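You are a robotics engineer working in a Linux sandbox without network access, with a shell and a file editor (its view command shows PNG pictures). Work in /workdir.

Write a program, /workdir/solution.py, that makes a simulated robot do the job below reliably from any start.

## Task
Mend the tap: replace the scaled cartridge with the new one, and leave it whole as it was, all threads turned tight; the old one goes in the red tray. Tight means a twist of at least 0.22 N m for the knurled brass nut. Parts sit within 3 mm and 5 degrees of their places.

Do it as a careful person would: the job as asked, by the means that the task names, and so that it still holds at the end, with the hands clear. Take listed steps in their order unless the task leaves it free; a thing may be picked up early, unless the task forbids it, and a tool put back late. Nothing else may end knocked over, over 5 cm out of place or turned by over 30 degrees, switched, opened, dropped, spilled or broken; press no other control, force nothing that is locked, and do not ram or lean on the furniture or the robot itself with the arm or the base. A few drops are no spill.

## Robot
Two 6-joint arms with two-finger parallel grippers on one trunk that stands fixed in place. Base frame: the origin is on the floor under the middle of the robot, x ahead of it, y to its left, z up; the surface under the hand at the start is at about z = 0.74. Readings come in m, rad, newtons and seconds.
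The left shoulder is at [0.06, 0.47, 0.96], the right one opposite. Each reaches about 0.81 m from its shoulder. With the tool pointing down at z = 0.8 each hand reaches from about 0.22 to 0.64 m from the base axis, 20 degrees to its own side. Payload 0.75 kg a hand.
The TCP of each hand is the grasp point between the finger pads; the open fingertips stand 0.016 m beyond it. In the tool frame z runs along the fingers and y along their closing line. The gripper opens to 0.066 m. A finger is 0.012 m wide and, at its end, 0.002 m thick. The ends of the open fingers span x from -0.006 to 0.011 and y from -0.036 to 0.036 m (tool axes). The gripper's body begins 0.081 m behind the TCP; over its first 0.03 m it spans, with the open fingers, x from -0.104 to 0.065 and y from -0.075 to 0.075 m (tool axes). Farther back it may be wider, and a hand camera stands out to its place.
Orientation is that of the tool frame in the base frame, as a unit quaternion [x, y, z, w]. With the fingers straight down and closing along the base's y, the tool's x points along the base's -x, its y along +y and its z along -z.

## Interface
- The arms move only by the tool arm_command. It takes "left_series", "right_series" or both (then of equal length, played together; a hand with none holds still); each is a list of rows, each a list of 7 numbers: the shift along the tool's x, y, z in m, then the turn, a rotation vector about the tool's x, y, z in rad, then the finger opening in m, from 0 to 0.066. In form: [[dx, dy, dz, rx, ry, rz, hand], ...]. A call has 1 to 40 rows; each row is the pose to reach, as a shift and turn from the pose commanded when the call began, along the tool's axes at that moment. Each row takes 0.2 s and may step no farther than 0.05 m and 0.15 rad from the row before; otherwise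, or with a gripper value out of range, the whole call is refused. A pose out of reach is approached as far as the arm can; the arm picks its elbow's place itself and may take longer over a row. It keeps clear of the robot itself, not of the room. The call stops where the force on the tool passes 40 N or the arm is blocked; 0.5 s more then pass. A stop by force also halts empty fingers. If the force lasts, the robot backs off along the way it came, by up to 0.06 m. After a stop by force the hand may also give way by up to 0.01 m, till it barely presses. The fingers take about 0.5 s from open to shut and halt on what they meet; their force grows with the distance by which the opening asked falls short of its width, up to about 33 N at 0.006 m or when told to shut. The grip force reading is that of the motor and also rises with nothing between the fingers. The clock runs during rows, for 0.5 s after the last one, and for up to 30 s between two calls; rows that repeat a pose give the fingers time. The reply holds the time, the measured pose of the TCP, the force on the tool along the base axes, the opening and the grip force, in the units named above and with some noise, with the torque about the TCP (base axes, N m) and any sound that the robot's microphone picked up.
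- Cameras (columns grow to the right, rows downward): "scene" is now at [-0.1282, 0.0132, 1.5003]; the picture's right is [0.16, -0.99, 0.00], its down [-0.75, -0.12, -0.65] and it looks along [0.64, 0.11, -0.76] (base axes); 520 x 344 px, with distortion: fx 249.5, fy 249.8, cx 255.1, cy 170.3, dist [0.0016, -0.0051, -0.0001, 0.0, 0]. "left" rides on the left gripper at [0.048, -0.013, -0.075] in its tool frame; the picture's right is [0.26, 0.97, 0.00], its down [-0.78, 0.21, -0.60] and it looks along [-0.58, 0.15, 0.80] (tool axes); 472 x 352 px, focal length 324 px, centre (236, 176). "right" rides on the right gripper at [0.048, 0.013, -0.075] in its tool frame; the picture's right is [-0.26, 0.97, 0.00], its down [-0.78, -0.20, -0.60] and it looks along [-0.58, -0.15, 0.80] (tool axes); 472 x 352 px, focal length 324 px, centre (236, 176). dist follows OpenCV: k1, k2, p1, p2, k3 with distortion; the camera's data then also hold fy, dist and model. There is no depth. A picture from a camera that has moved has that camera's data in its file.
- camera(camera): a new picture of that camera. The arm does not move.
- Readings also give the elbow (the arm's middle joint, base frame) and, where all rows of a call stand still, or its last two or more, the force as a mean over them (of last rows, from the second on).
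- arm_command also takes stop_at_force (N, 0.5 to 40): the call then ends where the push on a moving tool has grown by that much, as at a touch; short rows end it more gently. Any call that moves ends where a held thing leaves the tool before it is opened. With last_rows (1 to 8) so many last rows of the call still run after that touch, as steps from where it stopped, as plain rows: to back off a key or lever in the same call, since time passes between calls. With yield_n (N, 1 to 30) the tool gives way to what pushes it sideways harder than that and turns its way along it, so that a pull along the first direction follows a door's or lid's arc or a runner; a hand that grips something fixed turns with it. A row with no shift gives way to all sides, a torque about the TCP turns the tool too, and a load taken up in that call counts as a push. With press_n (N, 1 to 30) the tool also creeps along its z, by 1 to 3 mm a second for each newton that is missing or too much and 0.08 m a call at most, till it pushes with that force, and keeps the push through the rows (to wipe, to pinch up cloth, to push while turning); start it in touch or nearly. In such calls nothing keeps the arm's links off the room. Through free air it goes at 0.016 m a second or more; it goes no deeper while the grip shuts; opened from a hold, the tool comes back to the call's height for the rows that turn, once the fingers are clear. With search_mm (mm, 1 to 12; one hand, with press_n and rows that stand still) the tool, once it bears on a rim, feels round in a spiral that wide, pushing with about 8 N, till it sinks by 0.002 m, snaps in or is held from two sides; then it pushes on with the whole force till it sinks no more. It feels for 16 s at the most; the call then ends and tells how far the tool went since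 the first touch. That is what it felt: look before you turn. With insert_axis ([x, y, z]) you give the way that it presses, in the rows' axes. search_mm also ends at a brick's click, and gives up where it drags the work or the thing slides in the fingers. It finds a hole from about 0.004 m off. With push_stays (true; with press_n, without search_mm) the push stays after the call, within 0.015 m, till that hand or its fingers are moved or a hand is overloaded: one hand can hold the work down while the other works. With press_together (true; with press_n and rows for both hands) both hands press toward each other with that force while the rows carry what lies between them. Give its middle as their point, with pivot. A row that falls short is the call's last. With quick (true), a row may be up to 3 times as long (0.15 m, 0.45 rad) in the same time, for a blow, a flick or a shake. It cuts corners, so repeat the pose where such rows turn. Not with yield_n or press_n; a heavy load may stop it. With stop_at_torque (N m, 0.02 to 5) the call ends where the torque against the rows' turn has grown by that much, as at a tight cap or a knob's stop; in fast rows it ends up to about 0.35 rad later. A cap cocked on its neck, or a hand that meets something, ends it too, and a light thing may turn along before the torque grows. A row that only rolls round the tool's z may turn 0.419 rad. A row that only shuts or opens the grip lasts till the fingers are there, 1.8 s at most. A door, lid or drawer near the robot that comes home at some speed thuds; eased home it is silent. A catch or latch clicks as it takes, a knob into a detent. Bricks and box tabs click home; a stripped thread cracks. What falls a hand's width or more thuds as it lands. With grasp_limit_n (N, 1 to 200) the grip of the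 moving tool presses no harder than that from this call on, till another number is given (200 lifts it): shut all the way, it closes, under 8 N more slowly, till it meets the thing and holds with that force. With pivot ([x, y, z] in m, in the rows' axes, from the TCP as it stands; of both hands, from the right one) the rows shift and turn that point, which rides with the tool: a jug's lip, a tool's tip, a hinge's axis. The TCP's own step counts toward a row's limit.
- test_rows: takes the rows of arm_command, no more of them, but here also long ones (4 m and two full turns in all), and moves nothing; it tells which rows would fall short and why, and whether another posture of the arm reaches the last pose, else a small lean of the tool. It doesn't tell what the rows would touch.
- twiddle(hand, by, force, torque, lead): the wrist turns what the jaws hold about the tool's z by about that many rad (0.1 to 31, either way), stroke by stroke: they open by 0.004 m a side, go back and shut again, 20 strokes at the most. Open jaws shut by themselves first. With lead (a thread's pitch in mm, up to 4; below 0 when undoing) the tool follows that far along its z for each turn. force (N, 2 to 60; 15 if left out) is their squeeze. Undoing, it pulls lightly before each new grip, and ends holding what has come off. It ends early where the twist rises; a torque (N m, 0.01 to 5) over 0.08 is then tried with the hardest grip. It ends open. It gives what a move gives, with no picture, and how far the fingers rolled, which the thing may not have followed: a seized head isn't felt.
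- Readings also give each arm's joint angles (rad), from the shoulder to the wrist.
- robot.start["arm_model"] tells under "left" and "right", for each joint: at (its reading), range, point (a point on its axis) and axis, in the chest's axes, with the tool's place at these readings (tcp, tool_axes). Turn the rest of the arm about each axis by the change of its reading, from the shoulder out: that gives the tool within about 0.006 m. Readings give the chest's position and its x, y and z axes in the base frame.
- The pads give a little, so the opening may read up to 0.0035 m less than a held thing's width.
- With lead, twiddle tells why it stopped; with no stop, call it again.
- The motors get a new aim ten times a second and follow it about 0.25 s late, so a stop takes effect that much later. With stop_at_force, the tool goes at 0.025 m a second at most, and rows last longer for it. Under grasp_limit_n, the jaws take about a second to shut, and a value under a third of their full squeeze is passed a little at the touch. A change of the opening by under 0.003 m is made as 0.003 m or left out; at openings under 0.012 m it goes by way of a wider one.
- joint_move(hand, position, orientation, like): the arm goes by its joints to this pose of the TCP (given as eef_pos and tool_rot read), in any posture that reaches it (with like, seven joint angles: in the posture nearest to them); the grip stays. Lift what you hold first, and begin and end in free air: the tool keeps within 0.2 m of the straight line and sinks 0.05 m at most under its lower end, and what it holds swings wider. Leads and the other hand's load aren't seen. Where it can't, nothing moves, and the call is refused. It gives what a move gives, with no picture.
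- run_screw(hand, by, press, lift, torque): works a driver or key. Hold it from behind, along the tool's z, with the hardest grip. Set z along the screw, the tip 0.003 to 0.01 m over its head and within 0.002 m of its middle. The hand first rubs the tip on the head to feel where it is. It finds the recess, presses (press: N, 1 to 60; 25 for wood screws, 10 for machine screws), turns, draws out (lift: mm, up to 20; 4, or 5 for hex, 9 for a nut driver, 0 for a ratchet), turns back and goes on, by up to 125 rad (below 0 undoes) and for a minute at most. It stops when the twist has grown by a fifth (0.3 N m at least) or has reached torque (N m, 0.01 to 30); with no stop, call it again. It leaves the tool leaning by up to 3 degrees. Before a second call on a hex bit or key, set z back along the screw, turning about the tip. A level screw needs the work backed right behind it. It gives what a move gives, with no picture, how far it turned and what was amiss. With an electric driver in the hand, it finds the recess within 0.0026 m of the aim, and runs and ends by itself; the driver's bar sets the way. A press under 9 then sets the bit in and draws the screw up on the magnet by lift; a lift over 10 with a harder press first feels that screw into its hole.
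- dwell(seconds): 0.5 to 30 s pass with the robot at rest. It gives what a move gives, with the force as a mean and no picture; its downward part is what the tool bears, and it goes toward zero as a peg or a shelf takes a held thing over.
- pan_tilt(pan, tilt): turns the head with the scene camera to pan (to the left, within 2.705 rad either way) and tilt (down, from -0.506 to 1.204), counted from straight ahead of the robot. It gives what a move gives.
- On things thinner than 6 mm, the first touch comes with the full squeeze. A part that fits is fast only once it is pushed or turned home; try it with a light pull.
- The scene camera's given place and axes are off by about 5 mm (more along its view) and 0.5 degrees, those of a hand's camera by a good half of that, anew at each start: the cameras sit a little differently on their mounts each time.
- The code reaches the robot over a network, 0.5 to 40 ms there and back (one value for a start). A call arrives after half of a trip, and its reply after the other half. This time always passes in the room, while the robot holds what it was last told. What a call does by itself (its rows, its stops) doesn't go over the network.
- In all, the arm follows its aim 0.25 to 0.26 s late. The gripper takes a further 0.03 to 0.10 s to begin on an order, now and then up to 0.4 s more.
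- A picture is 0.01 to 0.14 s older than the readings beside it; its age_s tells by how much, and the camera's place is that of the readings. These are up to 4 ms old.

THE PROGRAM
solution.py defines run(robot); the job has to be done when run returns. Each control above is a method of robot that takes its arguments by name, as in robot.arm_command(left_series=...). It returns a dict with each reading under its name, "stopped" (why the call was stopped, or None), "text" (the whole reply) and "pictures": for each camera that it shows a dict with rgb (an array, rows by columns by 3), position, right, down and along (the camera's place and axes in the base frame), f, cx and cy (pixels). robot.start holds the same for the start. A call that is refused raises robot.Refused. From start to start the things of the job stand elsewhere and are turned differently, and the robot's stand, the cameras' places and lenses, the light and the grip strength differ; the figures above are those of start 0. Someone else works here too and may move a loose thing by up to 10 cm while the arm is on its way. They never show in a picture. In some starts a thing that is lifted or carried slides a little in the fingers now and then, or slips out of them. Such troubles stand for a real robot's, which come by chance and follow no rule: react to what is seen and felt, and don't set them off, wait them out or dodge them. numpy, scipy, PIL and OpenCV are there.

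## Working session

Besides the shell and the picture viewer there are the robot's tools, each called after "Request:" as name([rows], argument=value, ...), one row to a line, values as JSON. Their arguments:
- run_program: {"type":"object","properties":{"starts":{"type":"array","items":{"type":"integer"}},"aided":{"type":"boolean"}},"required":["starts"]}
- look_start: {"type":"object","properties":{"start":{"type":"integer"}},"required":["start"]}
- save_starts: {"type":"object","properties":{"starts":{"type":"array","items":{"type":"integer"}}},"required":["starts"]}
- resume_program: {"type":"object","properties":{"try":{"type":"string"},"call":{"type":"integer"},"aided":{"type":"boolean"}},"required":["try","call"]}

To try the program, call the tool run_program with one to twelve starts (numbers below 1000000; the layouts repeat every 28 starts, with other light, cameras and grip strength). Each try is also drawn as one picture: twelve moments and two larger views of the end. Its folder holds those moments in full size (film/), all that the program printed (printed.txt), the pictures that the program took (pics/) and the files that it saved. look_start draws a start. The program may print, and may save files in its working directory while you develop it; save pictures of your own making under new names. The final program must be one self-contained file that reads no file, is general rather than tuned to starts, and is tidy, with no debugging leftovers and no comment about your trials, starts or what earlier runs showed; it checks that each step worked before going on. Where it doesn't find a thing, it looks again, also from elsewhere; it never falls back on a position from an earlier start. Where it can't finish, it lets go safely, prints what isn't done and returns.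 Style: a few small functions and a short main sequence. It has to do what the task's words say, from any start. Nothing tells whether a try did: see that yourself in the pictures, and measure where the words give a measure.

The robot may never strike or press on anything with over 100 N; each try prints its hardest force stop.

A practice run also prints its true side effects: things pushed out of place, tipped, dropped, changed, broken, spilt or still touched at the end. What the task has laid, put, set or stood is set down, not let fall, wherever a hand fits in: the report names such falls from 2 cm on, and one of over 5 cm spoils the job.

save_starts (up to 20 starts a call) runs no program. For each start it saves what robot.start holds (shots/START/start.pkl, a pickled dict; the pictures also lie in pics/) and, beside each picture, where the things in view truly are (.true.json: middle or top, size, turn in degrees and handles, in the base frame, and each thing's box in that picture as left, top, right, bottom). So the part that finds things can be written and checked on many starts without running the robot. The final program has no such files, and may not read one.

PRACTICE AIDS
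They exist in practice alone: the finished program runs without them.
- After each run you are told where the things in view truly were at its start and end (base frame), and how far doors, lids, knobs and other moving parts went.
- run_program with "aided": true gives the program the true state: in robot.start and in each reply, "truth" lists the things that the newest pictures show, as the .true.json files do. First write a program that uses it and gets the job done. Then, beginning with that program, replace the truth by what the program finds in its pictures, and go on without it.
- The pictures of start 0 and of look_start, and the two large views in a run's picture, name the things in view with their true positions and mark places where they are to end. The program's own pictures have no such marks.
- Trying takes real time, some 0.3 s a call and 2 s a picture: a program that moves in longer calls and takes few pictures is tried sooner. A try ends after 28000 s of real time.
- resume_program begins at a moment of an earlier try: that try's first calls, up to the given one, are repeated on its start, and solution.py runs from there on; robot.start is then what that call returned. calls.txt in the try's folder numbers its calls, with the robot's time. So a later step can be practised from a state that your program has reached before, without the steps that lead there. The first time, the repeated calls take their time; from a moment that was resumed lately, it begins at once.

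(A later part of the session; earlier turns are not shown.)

```bash
cd /workdir && ls && wc -l src/*.py *.py && cat src/a_geom.py src/b_arm.py
```

```text
arm1.py
dev1.py
dev2.py
dev3.py
dev4.py
dev5.py
dev6.py
dev7.py
devlib.py
devlog.py
exp1.py
exp2.py
fit1.pkl
fit2.pkl
kin.py
lib0.py
mk.py
mont.py
old_b_arm.py
pics
runs
shots
solution.py
src
start0
t1.py
t2.py
t3.py
t4.py
tab.py
tab2.py
v
   74 src/a_geom.py
  166 src/b_arm.py
   89 src/c_view.py
  161 src/d_calib.py
   35 arm1.py
   41 dev1.py
   90 dev2.py
   16 dev3.py
   27 dev4.py
   21 dev5.py
   22 dev6.py
   33 dev7.py
   40 devlib.py
   49 devlog.py
   14 exp1.py
   14 exp2.py
   42 kin.py
   40 lib0.py
   10 mk.py
   15 mont.py
  167 old_b_arm.py
  555 solution.py
   13 t1.py
   18 t2.py
    7 t3.py
    4 t4.py
   12 tab.py
   19 tab2.py
 1794 total
import copy

import cv2
import numpy as np
from scipy.ndimage import map_coordinates
from scipy.optimize import least_squares
from scipy.spatial.transform import Rotation

# ---------------------------------------------------------------- geometry

DOWN = np.diag([-1.0, 1.0, -1.0])
UP = np.array([0.0, 0.0, 1.0])


class Failed(Exception):
    """A step did not work and cannot be put right."""


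def rot(v):
    return cv2.Rodrigues(np.asarray(v, float))[0]


def rotvec(R):
    return Rotation.from_matrix(R).as_rotvec()


def turn(angle):
    return rot(angle * UP)


def pose(p=(0, 0, 0), R=np.eye(3)):
    T = np.eye(4)
    T[:3, :3], T[:3, 3] = R, p
    return T


def inv(T):
    return pose(-T[:3, :3].T @ T[:3, 3], T[:3, :3].T)


def apply(T, points):
    return np.asarray(points) @ T[:3, :3].T + T[:3, 3]


def shifted(T, d):
    return pose(T[:3, 3] + d, T[:3, :3])


def gap(A, B):
    """The shift and the turn that lead from pose A to pose B."""
    return np.r_[B[:3, 3] - A[:3, 3], rotvec(B[:3, :3] @ A[:3, :3].T)]


def wrap(angle):
    return (angle + np.pi) % (2 * np.pi) - np.pi


def bearing(v):
    return np.arctan2(v[1], v[0])


def norm(v):
    return np.linalg.norm(v, axis=-1)


def hand_rot(yaw, lean=0.0):
    """Fingers down, closing line level; the camera looks towards yaw and the tips lean that way."""
    return turn(yaw) @ rot([0, -lean, 0]) @ DOWN


def hand_yaw(T):
    return bearing(T[:3, 1]) - np.pi / 2


# ---------------------------------------------------------------- arms

JOINTS = [0, 1, 3, 4, 5, 6]
OPEN = 0.066
UPPER, CRANK, FORE, WRIST = 0.30588, 0.1974, 0.3, 0.19975    # link lengths; the upper arm's bend
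REACH = 0.600                                                # shoulder to wrist, with the elbow still bent


def pitch(angle):
    return rot([0, angle, 0])


class Arm:
    """One arm. Poses are true TCP poses in the tap's frame, once calibrate() has fitted the model."""

    def __init__(self, robot, side):
        self.robot, self.side = robot, side
        model = robot.start['arm_model'][side]
        self.sense = np.array([1, 1, 1, 1, 1, 1] if side == 'right' else [-1, 1, 1, -1, 1, -1])
        self.root = np.array(robot.start['chest position']) + model['point'][1]
        self.offsets, self.base = np.zeros(6), np.eye(4)
        self.grip, self.way = OPEN, np.ones(6)
        self.read(robot.start)
        self.aim = self.q
        self.mount = self.given_mount = inv(self.forward(self.q)) @ camera_pose(robot.start['pictures'][side])

    def forward(self, q):
        """TCP pose in the base frame."""
        R = turn(q[0]) @ pitch(q[1] + q[2])
        wrist = self.root + UPPER * turn(q[0]) @ pitch(q[1] + CRANK) @ UP + FORE * R @ UP
        R = R @ turn(q[3]) @ pitch(q[4]) @ turn(q[5])
        return pose(wrist + WRIST * R @ UP, R)

    def inverse(self, T):
        """Joints for a TCP pose in the base frame; beyond reach the arm points at it."""
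        wrist = T[:3, 3] - WRIST * T[:3, 2] - self.root
        bend = np.arccos(np.clip((wrist @ wrist - UPPER ** 2 - FORE ** 2) / (2 * UPPER * FORE), -0.9, 0.999))
        upper = np.arctan2(norm(wrist[:2]), wrist[2]) - np.arctan2(FORE * np.sin(bend), UPPER + FORE * np.cos(bend))
        M = (turn(bearing(wrist)) @ pitch(upper + bend)).T @ T[:3, :3]
        return np.array([bearing(wrist), upper - CRANK, bend + CRANK,
                         bearing(M[:, 2]), np.arccos(M[2, 2]), np.arctan2(M[2, 1], -M[2, 0])])

    def jacobian(self, q):
        T = self.forward(q)
        return np.transpose([gap(T, self.forward(q + 1e-5 * e)) / 1e-5 for e in np.eye(6)])

    def fuse(self, q, T, weight=(8, 8, 8, 1, 1, 1)):
        """The joint readings, refined by a pose reading."""
        weight = np.array(weight)
        J = self.jacobian(q) * weight[:, None]
        return q + np.linalg.solve(J.T @ J + 0.5 * np.eye(6), J.T @ (weight * gap(self.forward(q), T)))

    def true_pose(self, q):
        return self.base @ self.forward(q + self.offsets)

    def joints_for(self, goal):
        return self.inverse(inv(self.base) @ goal) - self.offsets

    @property
    def pose(self):
        return self.true_pose(self.q)

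    @property
    def shoulder(self):
        return apply(self.base, self.root)

    def roll_of(self, T):
        """How far the hand is turned from the plane of the arm."""
        return wrap(hand_yaw(T) - bearing(T[:3, 3] - self.shoulder))

    def reaches(self, T):
        wrist = T[:3, 3] - WRIST * T[:3, 2] - self.shoulder
        return norm(wrist) < REACH and norm(wrist[:2]) > 0.15 and abs(self.roll_of(T)) < 2.9

    def read(self, reply):
        self.reply = reply
        value = lambda name: np.array(reply[f'{self.side}_{name}'])
        reading = pose(value('eef_pos'), Rotation.from_quat(value('tool_rot')).as_matrix())
        self.q = self.fuse(value('joint angles')[JOINTS] * self.sense, reading)
        self.width = float(value('grip_width'))
        self.force = self.base[:3, :3] @ value('contact_force')
        self.torque = self.base[:3, :3] @ value('ft_torque')

    def lag(self, q, way):
        """By how much the aim must lead each joint, against its friction and the arm's weight."""
        out = norm((self.forward(q)[:3, 3] - self.root)[:2]) - 0.55
        ahead = [0.0025, -0.005 - 0.025 * out, -0.004, 0.0025, 0.0045, 0.0033]
        back = [-0.0025, -0.050 - 0.084 * out, -0.014, -0.0025, -0.0035, -0.0033]
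        return np.where(way > 0, ahead, back)

    def send(self, aims, grips=None, **options):
        """Play joint aims, one per row. False if the robot stopped the call."""
        start, rows = inv(self.forward(self.aim)), []
        for k, aim in enumerate(aims):
            step = start @ self.forward(aim)
            rows.append([*step[:3, 3].tolist(), *rotvec(step[:3, :3]).tolist(), grips[k] if grips else self.grip])
        self.read(self.robot.arm_command(**{self.side + '_series': rows}, **options))
        self.aim = self.q + self.lag(self.q, self.way) if self.reply['stopped'] else aims[-1]
        return not self.reply['stopped']

    def play(self, aims, rest=1, **options):
        """Play joint aims, with rows put in where a step would be too long."""
        rows = [self.aim]
        for aim in aims:
            step = gap(self.forward(rows[-1]), self.forward(aim))
            n = int(max(norm(step[:3]) / 0.043, norm(step[3:]) / 0.135)) + 1
            rows += list(np.linspace(rows[-1], aim, n + 1)[1:])
        rows = rows[1:] + rows[-1:] * rest
        return all(self.send(rows[k:k + 40], **options) for k in range(0, len(rows), 40))

    def follow(self, path, **options):
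        """Go through true poses, one per row, with the joints' friction made up for."""
        q, aims = self.q, []
        for goal in path:
            step = self.joints_for(goal) - q
            self.way = np.where(np.abs(step) > 0.0007, np.sign(step), self.way)
            q = q + step
            aims.append(q + self.lag(q, self.way))
        return self.play(aims, **options)

    def line(self, start, goal, step):
        """Poses on the straight way, with the wrist rolling within its range."""
        spin = wrap(bearing(goal[:3, 3] - self.shoulder) - bearing(start[:3, 3] - self.shoulder))
        spin += self.roll_of(goal) - self.roll_of(start)
        tilt = rotvec(goal[:3, :3] @ (turn(spin) @ start[:3, :3]).T)
        way = goal[:3, 3] - start[:3, 3]
        n = int(max(norm(way) / step, np.hypot(spin, norm(tilt)) / 0.125)) + 1
        return [pose(start[:3, 3] + way * t, rot(tilt * t) @ turn(spin * t) @ start[:3, :3])
                for t in np.arange(1, n + 1) / n]

    def go(self, *goals, step=0.025, **options):
        path = [self.pose]
        for goal in goals:
            path += self.line(path[-1], goal, step)
        return self.follow(path[1:], **options)

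    def roll(self, angle, step=0.3, **options):
        """Turn the hand about its own axis, clockwise as seen from above."""
        angles = np.linspace(0, angle, int(abs(angle) / step) + 2)[1:]
        rows = [[0, 0, 0, 0, 0, float(a), self.grip] for a in angles]
        self.read(self.robot.arm_command(**{self.side + '_series': rows + rows[-1:]}, **options))
        self.aim = np.r_[self.aim[:5], self.q[5] if self.reply['stopped'] else self.aim[5] + angle]
        return not self.reply['stopped']

    def set_grip(self, width, **options):
        self.grip = width
        self.send([self.aim] * 3, **options)

    def jump(self, aim):
        """A free move by the joints; it also tells us exactly what the aim is."""
        self.aim, T = aim, self.forward(aim)
        self.read(self.robot.joint_move(hand=self.side, position=T[:3, 3].tolist(),
                                        orientation=Rotation.from_matrix(T[:3, :3]).as_quat().tolist(),
                                        like=np.insert(aim * self.sense, 2, 0).tolist()))

    def sync(self):
        """Aim at where the hand is, after the robot has moved the aim by itself."""
        self.jump(self.q + (self.lag(self.q, 1) + self.lag(self.q, -1)) / 2)

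    def look(self):
        view = View(self.robot.camera(camera=self.side)['pictures'][self.side])
        view.q = self.fuse(self.q, view.pose @ inv(self.given_mount), (30, 30, 30, 10, 10, 10))
        view.pose = self.true_pose(view.q) @ self.mount
        return view
```

```bash
cd /workdir && cat src/c_view.py src/d_calib.py
```

```text
# ---------------------------------------------------------------- pictures

def camera_pose(picture):
    axes = np.c_[picture['right'], picture['down'], picture['along']]
    return pose(picture['position'], Rotation.from_matrix(axes).as_matrix())


class View:
    """A picture with its camera's pose."""

    def __init__(self, picture):
        self.rgb = np.asarray(picture['rgb'], np.float32)
        self.pose = camera_pose(picture)
        self.focal = np.array([picture['f'], picture.get('fy', picture['f'])])
        self.centre = np.array([picture['cx'], picture['cy']]) - 0.5
        self.dist = picture.get('dist', (0, 0))

    def project(self, points, camera=None):
        p = apply(inv(self.pose if camera is None else camera), points)
        xy = np.clip(p[..., :2] / np.maximum(p[..., 2:], 1e-3), -2, 2)
        r2 = (xy * xy).sum(-1, keepdims=True)
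        return xy * (1 + self.dist[0] * r2 + self.dist[1] * r2 ** 2) * self.focal + self.centre

    def on_level(self, pixel, z):
        """Where a pixel's ray meets the level z."""
        ray = self.pose[:3, :3] @ np.r_[(pixel - self.centre) / self.focal, 1]
        return self.pose[:3, 3] + ray * (z - self.pose[2, 3]) / ray[2]

    def colours(self, pixels):
        """Colours at an array of pixels; black outside the picture."""
        flat = [pixels[..., 1], pixels[..., 0]]
        return np.stack([map_coordinates(self.rgb[..., k], flat, order=1) for k in range(3)], -1)


def level_grid(centre, half, cell, z):
    steps = np.arange(-round(half / cell), round(half / cell) + 1) * cell
    x, y = np.meshgrid(centre[0] + steps, centre[1] + steps, indexing='ij')
    return np.stack([x, y, np.full_like(x, z)], -1)


def hues(rgb):
    """Logarithms of red over blue and red over green, and the brightness."""
    log = np.log(rgb + 4)
    return log[..., 0] - log[..., 2], log[..., 0] - log[..., 1], rgb.mean(-1)


def is_mat(rgb):
    warm, red, bright = hues(rgb)
    return (warm < 0.02) & (warm > -0.7) & (red > -0.4) & (red < 0.06) & (bright > 25)


def is_wood(rgb):
    warm, red, bright = hues(rgb)
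    return (warm > 0.35) & (red > 0.08) & (red < 0.55) & (bright > 40)


def is_red(rgb):
    warm, red, bright = hues(rgb)
    return (red > 0.6) & (warm > 0.6) & (bright > 20)


def is_blue(rgb):
    warm, red, bright = hues(rgb)
    return (warm < -0.7) & (warm - red < -0.33) & (bright > 15)


def normals(view, points, outward, along):
    """Pixels of contour points and the contour's outward normals in the picture."""
    pixels = view.project(points)
    tangent = view.project(points + 1e-4 * along) - pixels
    normal = np.c_[tangent[:, 1], -tangent[:, 0]] / (norm(tangent)[:, None] + 1e-12)
    side = ((view.project(points + 1e-4 * outward) - pixels) * normal).sum(1)
    return pixels, normal * np.where(side < 0, -1, 1)[:, None]


def profiles(view, pixels, normal, span):
    """Colours across a contour, every half pixel from inside to outside."""
    steps = np.arange(-2 * span, 2 * span + 1) / 2
    return steps, view.colours(pixels[:, None] + normal[:, None] * steps[:, None])


def peak_offsets(steps, strength):
    """Place of each row's highest peak, finer than the steps."""
    best = strength.argmax(1)
    near = np.abs(np.arange(len(steps)) - best[:, None]) <= 4
    weight = np.clip(strength - 0.4 * strength.max(1, keepdims=True), 0, None) * near + 1e-9 * near
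    return weight @ steps / weight.sum(1)


# ---------------------------------------------------------------- finding the tap, calibrating on it

TABLE = 0.74
BOARD = np.array([0.05, 0.075, 0.009])                                  # half depth, half width, height
DOTS = np.array([[-0.0114, 0.004, 0.1358], [-0.0114, -0.004, 0.1358]])   # red and blue, on the lever
FINGERS = np.array([[[0.0168, -0.0051], [0.0095, 0.0149], [-0.0011, 0.0154], [-0.0027, -0.0046]],
                    [[0.0159, -0.0060], [0.0096, 0.0140], [-0.0005, 0.0140], [-0.0047, -0.0060]]])   # x, z


def find_board(view):
    """Rough pose of the tap in the base frame: a wooden rectangle of its size with mat all round."""
    cell = 0.004
    grid = level_grid((0.42, 0), 0.5, cell, TABLE + 0.005)
    rgb = view.colours(view.project(grid))
    wood, mat = is_wood(rgb).astype(np.float32), is_mat(rgb).astype(np.float32)
    best = (0, None)
    for yaw in np.radians(np.arange(-80, 81, 2.5)):
        x, y, _ = np.moveaxis(np.abs(level_grid((0, 0), 0.12, cell, 0) @ turn(yaw)), -1, 0)
        wings = (x < BOARD[0]) & (y < BOARD[1]) & (y > 0.025)
        around = (x < BOARD[0] + 0.015) & (y < BOARD[1] + 0.015) & (y > 0.025) & ~wings
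        score = (cv2.filter2D(wood, -1, (wings / wings.sum()).astype(np.float32))
                 * cv2.filter2D(mat - 0.5 * wood, -1, (around / around.sum()).astype(np.float32)))
        if score.max() > best[0]:
            best = (score.max(), pose([*grid.reshape(-1, 3)[score.argmax(), :2], TABLE], turn(yaw)))
    return best[1] if best[0] > 0.3 else None


def board_outline(camera):
    """Points on the board's silhouette, with their outward and along directions."""
    rows = []
    for outward in np.array([[1, 0, 0], [0, 1, 0], [-1, 0, 0], [0, -1, 0.0]]):
        along = np.cross(UP, outward)
        middle = outward * BOARD
        if (camera[:3, 3] - middle) @ outward < 0:
            middle[2] = BOARD[2]
        rows += [(middle + t * along * BOARD, outward, along) for t in np.linspace(-0.9, 0.9, 24)]
    return np.moveaxis(np.array(rows), 1, 0)


def board_edges(view, span):
    """Model points, and the pixels and normals where wood truly meets mat near them."""
    points, outward, along = board_outline(view.pose)
    pixels, normal = normals(view, points, outward, along)
    steps, rgb = profiles(view, pixels, normal, span + 3)
    warmth = rgb[..., 0] - rgb[..., 2]
    border = is_wood(rgb[:, :-12]) & is_mat(rgb[:, 12:])
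    strength = (warmth[:, 4:-8] - warmth[:, 8:-4]) * border
    seen = strength.max(1) > 15
    found = pixels + normal * peak_offsets(steps[6:-6], strength)[:, None]
    return points[seen], found[seen], normal[seen]


def lever_dots(view):
    """Model points and pixels of the lever's dots, each twice, with a normal for either direction."""
    found = []
    for point, sign in zip(DOTS, (1, -1)):
        pixel = view.project(point)
        size = view.focal[0] * 0.002 / norm(point - view.pose[:3, 3])
        patch = pixel + level_grid((0, 0), 2.2 * size, 0.5, 0)[..., :2]
        rgb = view.colours(patch)
        tint = sign * (rgb[..., 0] - rgb[..., 2])
        tint -= np.median(tint)
        weight = np.clip(tint - 0.5 * tint.max(), 0, None)
        if tint.max() > 30 and rgb.min() > 0:
            middle = (patch * weight[..., None]).sum((0, 1)) / weight.sum()
            found += [(point, middle, normal) for normal in 3 * np.eye(2)]
    return [np.array([f[k] for f in found]).reshape(-1, n) for k, n in enumerate((3, 2, 2))]


def finger_edges(arm, views, span):
    """Points on the outline of the open fingertips (tool frame), and where the pictures show them."""
    rows = []
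    for y in (-OPEN / 2, OPEN / 2):
        corners = np.insert(FINGERS[int(y * arm.mount[1, 3] < 0)], 1, y, axis=1)
        for p, q, outward in zip(corners, corners[1:], ([1, 0, 0], [0, 0, 1], [-1, 0, 0])):
            rows += [(p + t * (q - p), outward, (q - p) / norm(q - p)) for t in np.linspace(0.15, 0.85, 6)]
    points, outward, along = np.moveaxis(np.array(rows, float), 1, 0)
    view = copy.copy(views[0])
    view.rgb, view.pose = np.mean([v.rgb for v in views], 0), arm.mount
    pixels, normal = normals(view, points, outward, along)
    steps, rgb = profiles(view, pixels, normal, span + 1)
    bright = np.log(rgb.mean(-1) + 10)
    strength = bright[:, 4:] - bright[:, :-4]
    seen = strength.max(1) > 0.25
    return points[seen], (pixels + normal * peak_offsets(steps[2:-2], strength)[:, None])[seen], normal[seen]


def fit_model(arm, views, spans):
    """Fit joint offsets, camera mount and tap pose so that all views agree with the tap's known shape."""
    base = arm.base

    def take(x):
        arm.offsets = x[:6]
        arm.mount = arm.given_mount @ pose(x[6:9], rot(x[9:12]))
        arm.base = pose(x[12:15], turn(x[15])) @ base
        for view in views:
            view.pose = arm.true_pose(view.q) @ arm.mount

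    def misfit(x):
        take(x)
        errors = [((view.project(points) - pixels) * normal).sum(1)
                  for view, (points, pixels, normal) in zip(views, marks)]
        fingers = ((views[0].project(tips[0], arm.mount) - tips[1]) * tips[2]).sum(1)
        return np.concatenate([0.5 * x / spread, fingers] + errors)

    spread = np.repeat([0.02, 0.01, 0.04, 0.003, 0.005, 0.02, 0.1], [1, 2, 3, 3, 3, 3, 1])
    mount = inv(arm.given_mount) @ arm.mount
    x = np.r_[arm.offsets, mount[:3, 3], rotvec(mount[:3, :3]), np.zeros(4)]
    take(x)
    for span in spans:
        tips = finger_edges(arm, views, min(span, 20))
        marks = [board_edges(view, span) for view in views]
        if span <= 3:
            marks = [[np.r_[a, b] for a, b in zip(mark, lever_dots(view))] for mark, view in zip(marks, views)]
        x = least_squares(misfit, x, x_scale=spread, loss='soft_l1', f_scale=max(0.4, span / 10), max_nfev=15).x
        errors = np.abs(misfit(x)[len(x) + len(tips[0]):])
    return (errors < 1).sum() / len(views), np.median(errors) if len(errors) else np.inf


def view_pose(arm, target, yaw, distance, tip=0.0):
    """A hand pose that has the target between its fingers in the picture, leant back till it is in reach."""
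    R = hand_rot(yaw, tip)
    ray = -arm.mount[:3, 3] / norm(arm.mount[:3, 3])
    across = np.cross(target - arm.shoulder, UP)
    for lean in np.arange(0, 1.0, 0.04):
        leant = rot(lean * across / norm(across)) @ R
        T = pose(target - leant @ (arm.mount[:3, 3] + distance * ray), leant)
        if arm.reaches(shifted(T, 0.01 * UP)):
            return T
    return None


def calibrate(arm):
    """Look at the tap from several sides and fit the arm's model to the pictures."""
    radial, views = bearing(-arm.shoulder), []
    for attempt in range(3):
        for side, distance, tip in ((0, 0.33, -0.15), (-0.7, 0.3, 0), (-1.4, 0.3, -0.2), (-1.0, 0.24, -0.4),
                                    (-0.2, 0.24, -0.35), (0.7, 0.25, -0.3), (1.4, 0.3, -0.2), (0.8, 0.31, 0.05)):
            T = view_pose(arm, 0.04 * UP, radial + side + 0.2 * attempt, distance, tip)
            if T is not None and T[2, 3] > 0.19:
                arm.go(T, rest=2)
                views.append(arm.look())
                if len(views) in (1, 3):
                    fit_model(arm, views, (30, 15, 8))
        edges, error = fit_model(arm, views, (20, 10, 5, 3, 2))
        print('calib', arm.side, len(views), edges, error, np.degrees(arm.offsets).round(2), (inv(arm.given_mount) @ arm.mount)[:3, 3].round(4), inv(arm.base)[:3, 3].round(4))
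        if edges > 25 and error < 0.4:
            return
    raise Failed(f'the {arm.side} hand camera cannot be matched to the tap')


def park_pose(arm):
    return arm.base @ pose([0.26, 0.9 * arm.root[1], 1.07], DOWN)


def survey(robot, pan=0.0, tilt=0.95):
    robot.pan_tilt(pan=pan, tilt=tilt)
    robot.dwell(seconds=0.5)
    return View(robot.camera(camera='scene')['pictures']['scene'])
```

```bash
cd /workdir && cat mk.py devlog.py devlib.py mont.py tab2.py
```

```text
import sys,glob,pickle,base64
exp=sys.argv[1]
src=''.join(open(f).read() for f in sorted(glob.glob('/workdir/src/*.py')))
res=(0,'')
if len(sys.argv)>2:
    n,b=pickle.load(open(f'/workdir/runs/{sys.argv[2]}/cps.pkl','rb'))[sys.argv[3]]
    res=(n,base64.b64encode(b).decode()); print('resume',sys.argv[2],'call',n,len(b))
out=src+f'\nRESUME={res!r}\n'+open('/workdir/devlog.py').read()+open(exp).read()
compile(out,'solution.py','exec')
open('/workdir/solution.py','w').write(out)

import pickle as _pk, base64 as _b64, io as _io
np.set_printoptions(precision=4,suppress=True,linewidth=220)
class Logged:
    """dev only: records every call and reply"""
    def __init__(s, robot):
        s._r = robot; s.start = robot.start; s.Refused = robot.Refused
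        s.log = [('start', {}, robot.start)]; s.cps = {}; s.n = RESUME[0]
    def __getattr__(s, name):
        f = getattr(s._r, name)
        def call(**kw):
            r = f(**kw); s.log.append((name, kw, r)); s.n += 1; return r
        return call
    def note(s, *a): s.log.append(('note', {}, s.dumps(a)))
    def dumps(s, state):
        f = _io.BytesIO(); p = _pk.Pickler(f)
        def pid(o):
            if o is s: return 'robot'
            if isinstance(o, type) and o.__name__ in globals() and globals()[o.__name__] is o and o.__module__ == Logged.__module__: return o.__name__
        p.persistent_id = pid; p.dump(state); return f.getvalue()
    def cp(s, name, state):
        s.cps[name] = (s.n, s.dumps(state)); print('CP', name, s.n)
    def resume(s):
        u = _pk.Unpickler(_io.BytesIO(_b64.b64decode(RESUME[1])))
        u.persistent_load = lambda k: s if k == 'robot' else globals()[k]
        return u.load()
    def save(s): _pk.dump(s.log, open('log.pkl', 'wb')); _pk.dump(s.cps, open('cps.pkl', 'wb'))
def st(a,tag='',goal=None):
    T=a.pose
    o=f"{tag} t{a.reply['t']} p{(T[:3,3]*1000).round(1)} tilt{np.degrees(T[:2,2]).round(1)} yaw{np.degrees(wrap(hand_yaw(T))):.1f} F{a.force.round(1)} M{a.torque.round(2)} w{a.width*1000:.1f} ff{a.reply[a.side+'_finger_force']}"
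    if goal is not None: o+=f" err{((T[:3,3]-goal[:3,3])*1000).round(1)} {np.degrees(rotvec(T[:3,:3]@goal[:3,:3].T)).round(1)}"
    extra=[l for l in a.reply['text'].split('\n') if not l.startswith(('t:','left_','right_','chest','head pan','left joints','right joints','stops so far'))]
    print(o,*extra)
def run(robot):
    robot = Logged(robot)
    try: main(robot)
    finally: robot.save()
TAP=[pose([0.412,0.03,0.74])]
def tr(a):
    print('   ',[(t['name'],(apply(inv(TAP[0]),t['centre'])*1000).round().tolist(),t['yaw'],t['tilt']) for t in a.reply.get('truth',[]) if 'centre' in t and any(k in t['name'] for k in ('cartridge','nut','lever','shroud'))])
def orbit(a,target,dist=0.17,sides=(-1.2,-0.6,0,0.6,1.2),tips=(0,)):
    radial=bearing(target-a.shoulder)
    for tip in tips:
      for s in sides:
        T=view_pose(a,np.array(target),radial+s,dist,tip)
        if T is not None: a.go(T,rest=2); a.robot.note('view',a.look(),a.reply.get('truth'))
def thing(a,name):
    t=[t for t in a.reply.get('truth',[]) if t['name']==name and 'centre' in t]
    return ((apply(inv(TAP[0]),t[0]['centre'])*1000).round().tolist(),t[0]['yaw'],t[0]['tilt']) if t else None
import glob,pickle,sys,io
for f in sorted(glob.glob('/workdir/src/*.py')): exec(compile(open(f).read(),f,'exec'))
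from mont import mont
np.set_printoptions(precision=4,suppress=True,linewidth=220)
class Fake:
    def __init__(s,start): s.start=start
def load(run): return pickle.load(open(f'/workdir/runs/{run}/log.pkl','rb'))
def loads(b):
    u=pickle.Unpickler(io.BytesIO(b)); u.persistent_load=lambda k: None if k=='robot' else globals()[k]; return u.load()
def notes(run): return [loads(r) for n,kw,r in load(run) if n=='note']
def cps(run): return {k:(n,loads(b)) for k,(n,b) in pickle.load(open(f'/workdir/runs/{run}/cps.pkl','rb')).items()}
def views(run,arms=None):
    """every hand picture of a run, with true pose, tool pose, width and the next truth"""
    L=[l for l in load(run) if l[0]!='note']
    if arms is None:
        arms=list(cps(run).values())[-1][1]
        if not isinstance(arms,list): arms=arms.arms
    out=[]
    for k,(n,kw,r) in enumerate(L):
        if 'left_eef_pos' in r:
            for a in arms: a.read(r)
        if n=='camera' and kw['camera']!='scene':
            a=[a for a in arms if a.side==kw['camera']][0]
            class R: camera=lambda s,camera:r
            a.robot=R(); v=a.look(); v.tool=a.true_pose(v.q); v.width=a.width; v.side=a.side; v.k=k
            v.truth={t['name']:t for t in r.get('truth',[]) if 'centre' in t}; out.append(v)
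    return out
def circle(r,z,n=72,c=(0,0)):
    t=np.linspace(0,2*np.pi,n); return np.c_[c[0]+r*np.cos(t),c[1]+r*np.sin(t),np.full(n,z)]
def crop(v,centre,half,scale,lines=(),dots=(),gamma=1.0):
    c=np.round(v.project(np.array(centre,float))).astype(int)
    M=np.array([[scale,0,scale*(half-c[0])],[0,scale,scale*(half-c[1])]],float)
    im=cv2.warpAffine(255*(v.rgb[...,::-1]/255)**gamma,M,(int(2*half*scale),)*2,flags=cv2.INTER_CUBIC).clip(0,255).astype(np.uint8).copy()
    cols=[(0,255,0),(255,0,255),(255,255,0),(0,0,255),(0,255,255),(255,128,0)]
    for i,l in enumerate(lines):
        for p in v.project(np.array(l,float)):
            cv2.circle(im,tuple(np.round((M@np.r_[p,1])*8).astype(int).tolist()),6,cols[i%6],-1,cv2.LINE_AA,3)
    for i,l in enumerate(dots):
        for p in l: cv2.circle(im,tuple(np.round((M@np.r_[p,1])*8).astype(int).tolist()),8,cols[(i+3)%6],-1,cv2.LINE_AA,3)
    return im
import sys,cv2,numpy as np
def mont(files,out,cols=3,scale=1.0,labels=True):
    ims=[]
    for f in files:
        im=cv2.imread(f) if isinstance(f,str) else f
        im=cv2.resize(im,None,fx=scale,fy=scale,interpolation=cv2.INTER_CUBIC)
        if labels and isinstance(f,str): cv2.putText(im,f[-28:],(2,12),0,0.4,(0,255,255),1)
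        ims.append(im)
    h=max(i.shape[0] for i in ims); w=max(i.shape[1] for i in ims)
    rows=(len(ims)+cols-1)//cols
    M=np.zeros((rows*h,cols*w,3),np.uint8)
    for k,i in enumerate(ims): M[k//cols*h:k//cols*h+i.shape[0],k%cols*w:k%cols*w+i.shape[1]]=i
    cv2.imwrite(out,M)
if __name__=='__main__':
    mont(sys.argv[4:],sys.argv[1],int(sys.argv[2]),float(sys.argv[3]))
import json,glob,pickle,os,numpy as np
from kin import *
def truth(s):
    th={}
    for k in (s,s+28,s+56):
      for f in glob.glob(f'shots/{k}/pics/*.true.json'):
        for t in json.load(open(f))['things']:
            if 'centre' in t: th[t['name']]=t
    return th
if __name__=='__main__':
  for s in range(28):
    th=truth(s); c=lambda n:np.array(th[n]['centre'][:2])
    yaw=np.radians(th['tap lever']['yaw']+90)
    o=f'{s:2d} '
    for n in ('chrome shroud','new cartridge','red tray'):
        o+=f"{n[:6]} L{np.linalg.norm(c(n)-[.06,.47]):.3f} R{np.linalg.norm(c(n)-[.06,-.47]):.3f} | "
    for n in ('new cartridge','red tray','leaflet'):
        if n in th: o+=f" {n[:5]}{(Rz(-yaw)[:2,:2]@(c(n)-c('chrome shroud'))).round(3)}"
    print(o)
```

View /workdir/start0/pics/000_scene.png

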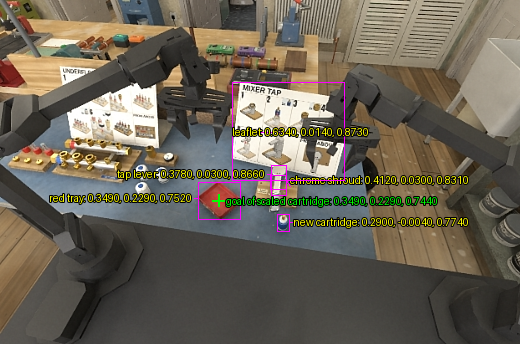

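```bash
cd /workdir && cat exp1.py exp2.py; ls runs; python3 tab2.py; cat shots/0/pics/*scene*.true.json | head -150
```

```text
def main(robot):
    arms=[Arm(robot,s) for s in ('left','right')]
    for a in arms: a.jump(park_pose(a))
    scene=survey(robot); tap=find_board(scene); print(tap[:3,3],np.degrees(bearing(tap[:3,0])))
    for a in arms: a.base=inv(tap)
    a=min(arms,key=lambda a:norm(a.shoulder[:2]))
    calibrate(a)
    robot.cp('cal',arms)
    for z,x,y in ((0.19,0,0),(0.17,0,0),(0.19,0,0),(0.19,-0.1,0),(0.19,0,0),(0.165,0,0)):
        for lean in np.arange(0,0.6,0.02):
            G=pose([x,y,z],hand_rot(0,lean))
            if a.reaches(G): break
        a.go(G); st(a,'go',G); n=robot.n; ok=a.settle(G); st(a,f'settle {ok} {robot.n-n}',G)
    robot.cp('above',arms)
def main(robot):
    arms=robot.resume(); a=min(arms,key=lambda a:norm(a.shoulder[:2])); N='knurled brass nut'
    R0=hand_rot(0); a.look()
    for k in range(3):
        a.read(robot.dwell(seconds=30)); print(thing(a,N))
    a.sync(); a.grip=OPEN
    G=pose([0,0,0.097],R0); a.go(G,step=0.012); a.set_grip(0); st(a,'shut')
    for j in range(16):
        a.roll(-0.008,0.1); print(a.torque[2].round(2),np.degrees(hand_yaw(a.pose)).round(2),thing(a,N))
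    a.roll(-0.3,0.1); print(a.torque[2].round(2),np.degrees(hand_yaw(a.pose)).round(2),thing(a,N))
    for j in range(50):
        a.roll(0.012,0.1); print(a.torque[2].round(2),np.degrees(hand_yaw(a.pose)).round(2),thing(a,N))
    for j in range(20):
        a.roll(-0.012,0.1); print(a.torque[2].round(2),np.degrees(hand_yaw(a.pose)).round(2),thing(a,N))
002_start1
004_start0
005_start0
006_start0
007_start0
007_start29
008_start0
008_start29
008_start5
009_start0
009_start9
010_start0
010_start1
010_start9
011_start0
012_start0
013_start0
014_start0
015_start0
016_start0
017_start0
018_start0
019_start0
020_start0
021_start0
022_start0
 0 chrome L0.563 R0.611 | new ca L0.527 R0.520 | red tr L0.376 R0.756 |  new c[-0.122 -0.034] red t[-0.063  0.199] leafl[ 0.222 -0.016]
 1 chrome L0.603 R0.571 | new ca L0.645 R0.429 | red tr L0.428 R0.658 |  new c[-0.099 -0.103] red t[-0.088  0.153] leafl[ 0.241 -0.013]
 2 chrome L0.681 R0.470 | new ca L0.776 R0.428 | red tr L0.605 R0.656 |  new c[ 0.085 -0.048] red t[-0.047  0.184] leafl[ 0.237 -0.025]
 3 chrome L0.673 R0.567 | new ca L0.833 R0.512 | red tr L0.468 R0.722 |  new c[ 0.05 -0.16] red t[-0.051  0.231] leafl[ 0.234 -0.039]
 4 chrome L0.597 R0.712 | new ca L0.601 R0.523 | red tr L0.454 R0.835 |  new c[-0.145 -0.127] red t[-0.049  0.181] leafl[0.215 0.114]
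 5 chrome L0.489 R0.696 | new ca L0.605 R0.543 | red tr L0.345 R0.775 |  new c[-0.023 -0.168] red t[-0.081  0.126] leafl[0.239 0.085]
 6 chrome L0.576 R0.542 | new ca L0.710 R0.498 | red tr L0.428 R0.697 |  new c[ 0.067 -0.116] red t[-0.006  0.181] leafl[0.23  0.066]
 7 chrome L0.645 R0.533 | new ca L0.610 R0.435 | red tr L0.417 R0.684 |  new c[-0.128 -0.027] red t[-0.077  0.226] leafl[ 0.218 -0.068]
 8 chrome L0.560 R0.681 | new ca L0.659 R0.438 | red tr L0.376 R0.840 |  new c[-0.127 -0.209] red t[-0.067  0.22 ] leafl[ 0.195 -0.053]
 9 chrome L0.596 R0.642 | new ca L0.709 R0.478 | red tr L0.374 R0.760 |  new c[-0.051 -0.176] red t[-0.113  0.203] leafl[0.219 0.08 ]
10 chrome L0.673 R0.567 | new ca L0.829 R0.349 | red tr L0.467 R0.696 |  new c[-0.097 -0.231] red t[-0.07   0.212] leafl[ 0.204 -0.007]
11 chrome L0.645 R0.533 | new ca L0.675 R0.391 | red tr L0.452 R0.691 |  new c[-0.113 -0.091] red t[-0.038  0.215] leafl[0.211 0.04 ]
12 chrome L0.799 R0.473 | new ca L0.813 R0.550 | red tr L0.571 R0.533 |  new c[0.072 0.029] red t[-0.113  0.198] leafl[ 0.232 -0.05 ]
13 chrome L0.645 R0.533 | new ca L0.722 R0.332 | red tr L0.447 R0.720 |  new c[-0.135 -0.149] red t[-0.021  0.239] leafl[0.2   0.069]
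14 chrome L0.673 R0.567 | new ca L0.811 R0.441 | red tr L0.534 R0.719 |  new c[-0.022 -0.177] red t[0.004 0.193] leafl[ 0.202 -0.059]
15 chrome L0.563 R0.611 | new ca L0.662 R0.423 | red tr L0.432 R0.805 |  new c[-0.09  -0.168] red t[0.017 0.215] leafl[ 0.242 -0.058]
16 chrome L0.563 R0.611 | new ca L0.641 R0.431 | red tr L0.401 R0.688 |  new c[-0.101 -0.15 ] red t[-0.09   0.136] leafl[ 0.194 -0.091]
17 chrome L0.603 R0.571 | new ca L0.743 R0.505 | red tr L0.429 R0.656 |  new c[ 0.045 -0.138] red t[-0.089  0.151] leafl[0.242 0.013]
18 chrome L0.489 R0.696 | new ca L0.444 R0.605 | red tr L0.299 R0.836 |  new c[-0.122 -0.04 ] red t[-0.091  0.194] leafl[0.167 0.013]
19 chrome L0.596 R0.642 | new ca L0.488 R0.640 | red tr L0.451 R0.806 |  new c[-0.095  0.061] red t[-0.016  0.207] leafl[ 0.183 -0.034]
20 chrome L0.597 R0.712 | new ca L0.613 R0.536 | red tr L0.483 R0.842 |  new c[-0.123 -0.127] red t[-0.021  0.173]
21 chrome L0.576 R0.542 | new ca L0.722 R0.438 | red tr L0.385 R0.736 |  new c[ 0.022 -0.155] red t[-0.019  0.229] leafl[0.204 0.116]
22 chrome L0.673 R0.567 | new ca L0.830 R0.517 | red tr L0.485 R0.639 |  new c[ 0.053 -0.154] red t[-0.098  0.162] leafl[ 0.245 -0.066]
23 chrome L0.603 R0.571 | new ca L0.629 R0.458 | red tr L0.418 R0.692 |  new c[-0.084 -0.079] red t[-0.069  0.182] leafl[0.226 0.095]
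24 chrome L0.645 R0.533 | new ca L0.647 R0.418 | red tr L0.425 R0.694 |  new c[-0.109 -0.06 ] red t[-0.061  0.23 ] leafl[ 0.211 -0.08 ]
25 chrome L0.525 R0.653 | new ca L0.470 R0.581 | red tr L0.432 R0.865 |  new c[-0.118 -0.018] red t[0.045 0.219] leafl[0.24  0.058]
26 chrome L0.560 R0.681 | new ca L0.561 R0.512 | red tr L0.398 R0.826 |  new c[-0.143 -0.108] red t[-0.053  0.199]
27 chrome L0.645 R0.533 | new ca L0.865 R0.480 | red tr L0.470 R0.650 |  new c[ 0.087 -0.205] red t[-0.053  0.177] leafl[0.237 0.005]
{"time_s": 0.0, "things": [{"name": "new cartridge", "centre": [0.29, -0.004, 0.774], "size": [0.035, 0.038, 0.068], "yaw": 75.0, "tilt": 0, "foot_top_z": [0.74, 0.808], "box": [277, 214, 289, 231]}, {"name": "chrome shroud", "centre": [0.412, 0.03, 0.831], "size": [0.052, 0.052, 0.041], "yaw": -90.0, "tilt": 0, "foot_top_z": [0.81, 0.851], "box": [270, 175, 286, 189]}, {"name": "tap lever", "centre": [0.378, 0.03, 0.866], "size": [0.048, 0.116, 0.025], "yaw": -90.0, "tilt": 0, "foot_top_z": [0.853, 0.878], "box": [271, 165, 286, 195]}, {"name": "red tray", "top": [0.349, 0.229, 0.744], "size": [0.112, 0.092], "yaw": -123.0}, {"name": "red tray", "centre": [0.349, 0.229, 0.752], "size": [0.12, 0.1, 0.025], "yaw": -123.0, "tilt": 0, "foot_top_z": [0.74, 0.765], "box": [198, 182, 240, 219]}, {"name": "leaflet", "centre": [0.634, 0.014, 0.873], "size": [0.42, 0.193, 0.265], "yaw": -97.0, "tilt": 0, "foot_top_z": [0.74, 1.005], "box": [232, 82, 344, 180]}]}
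```

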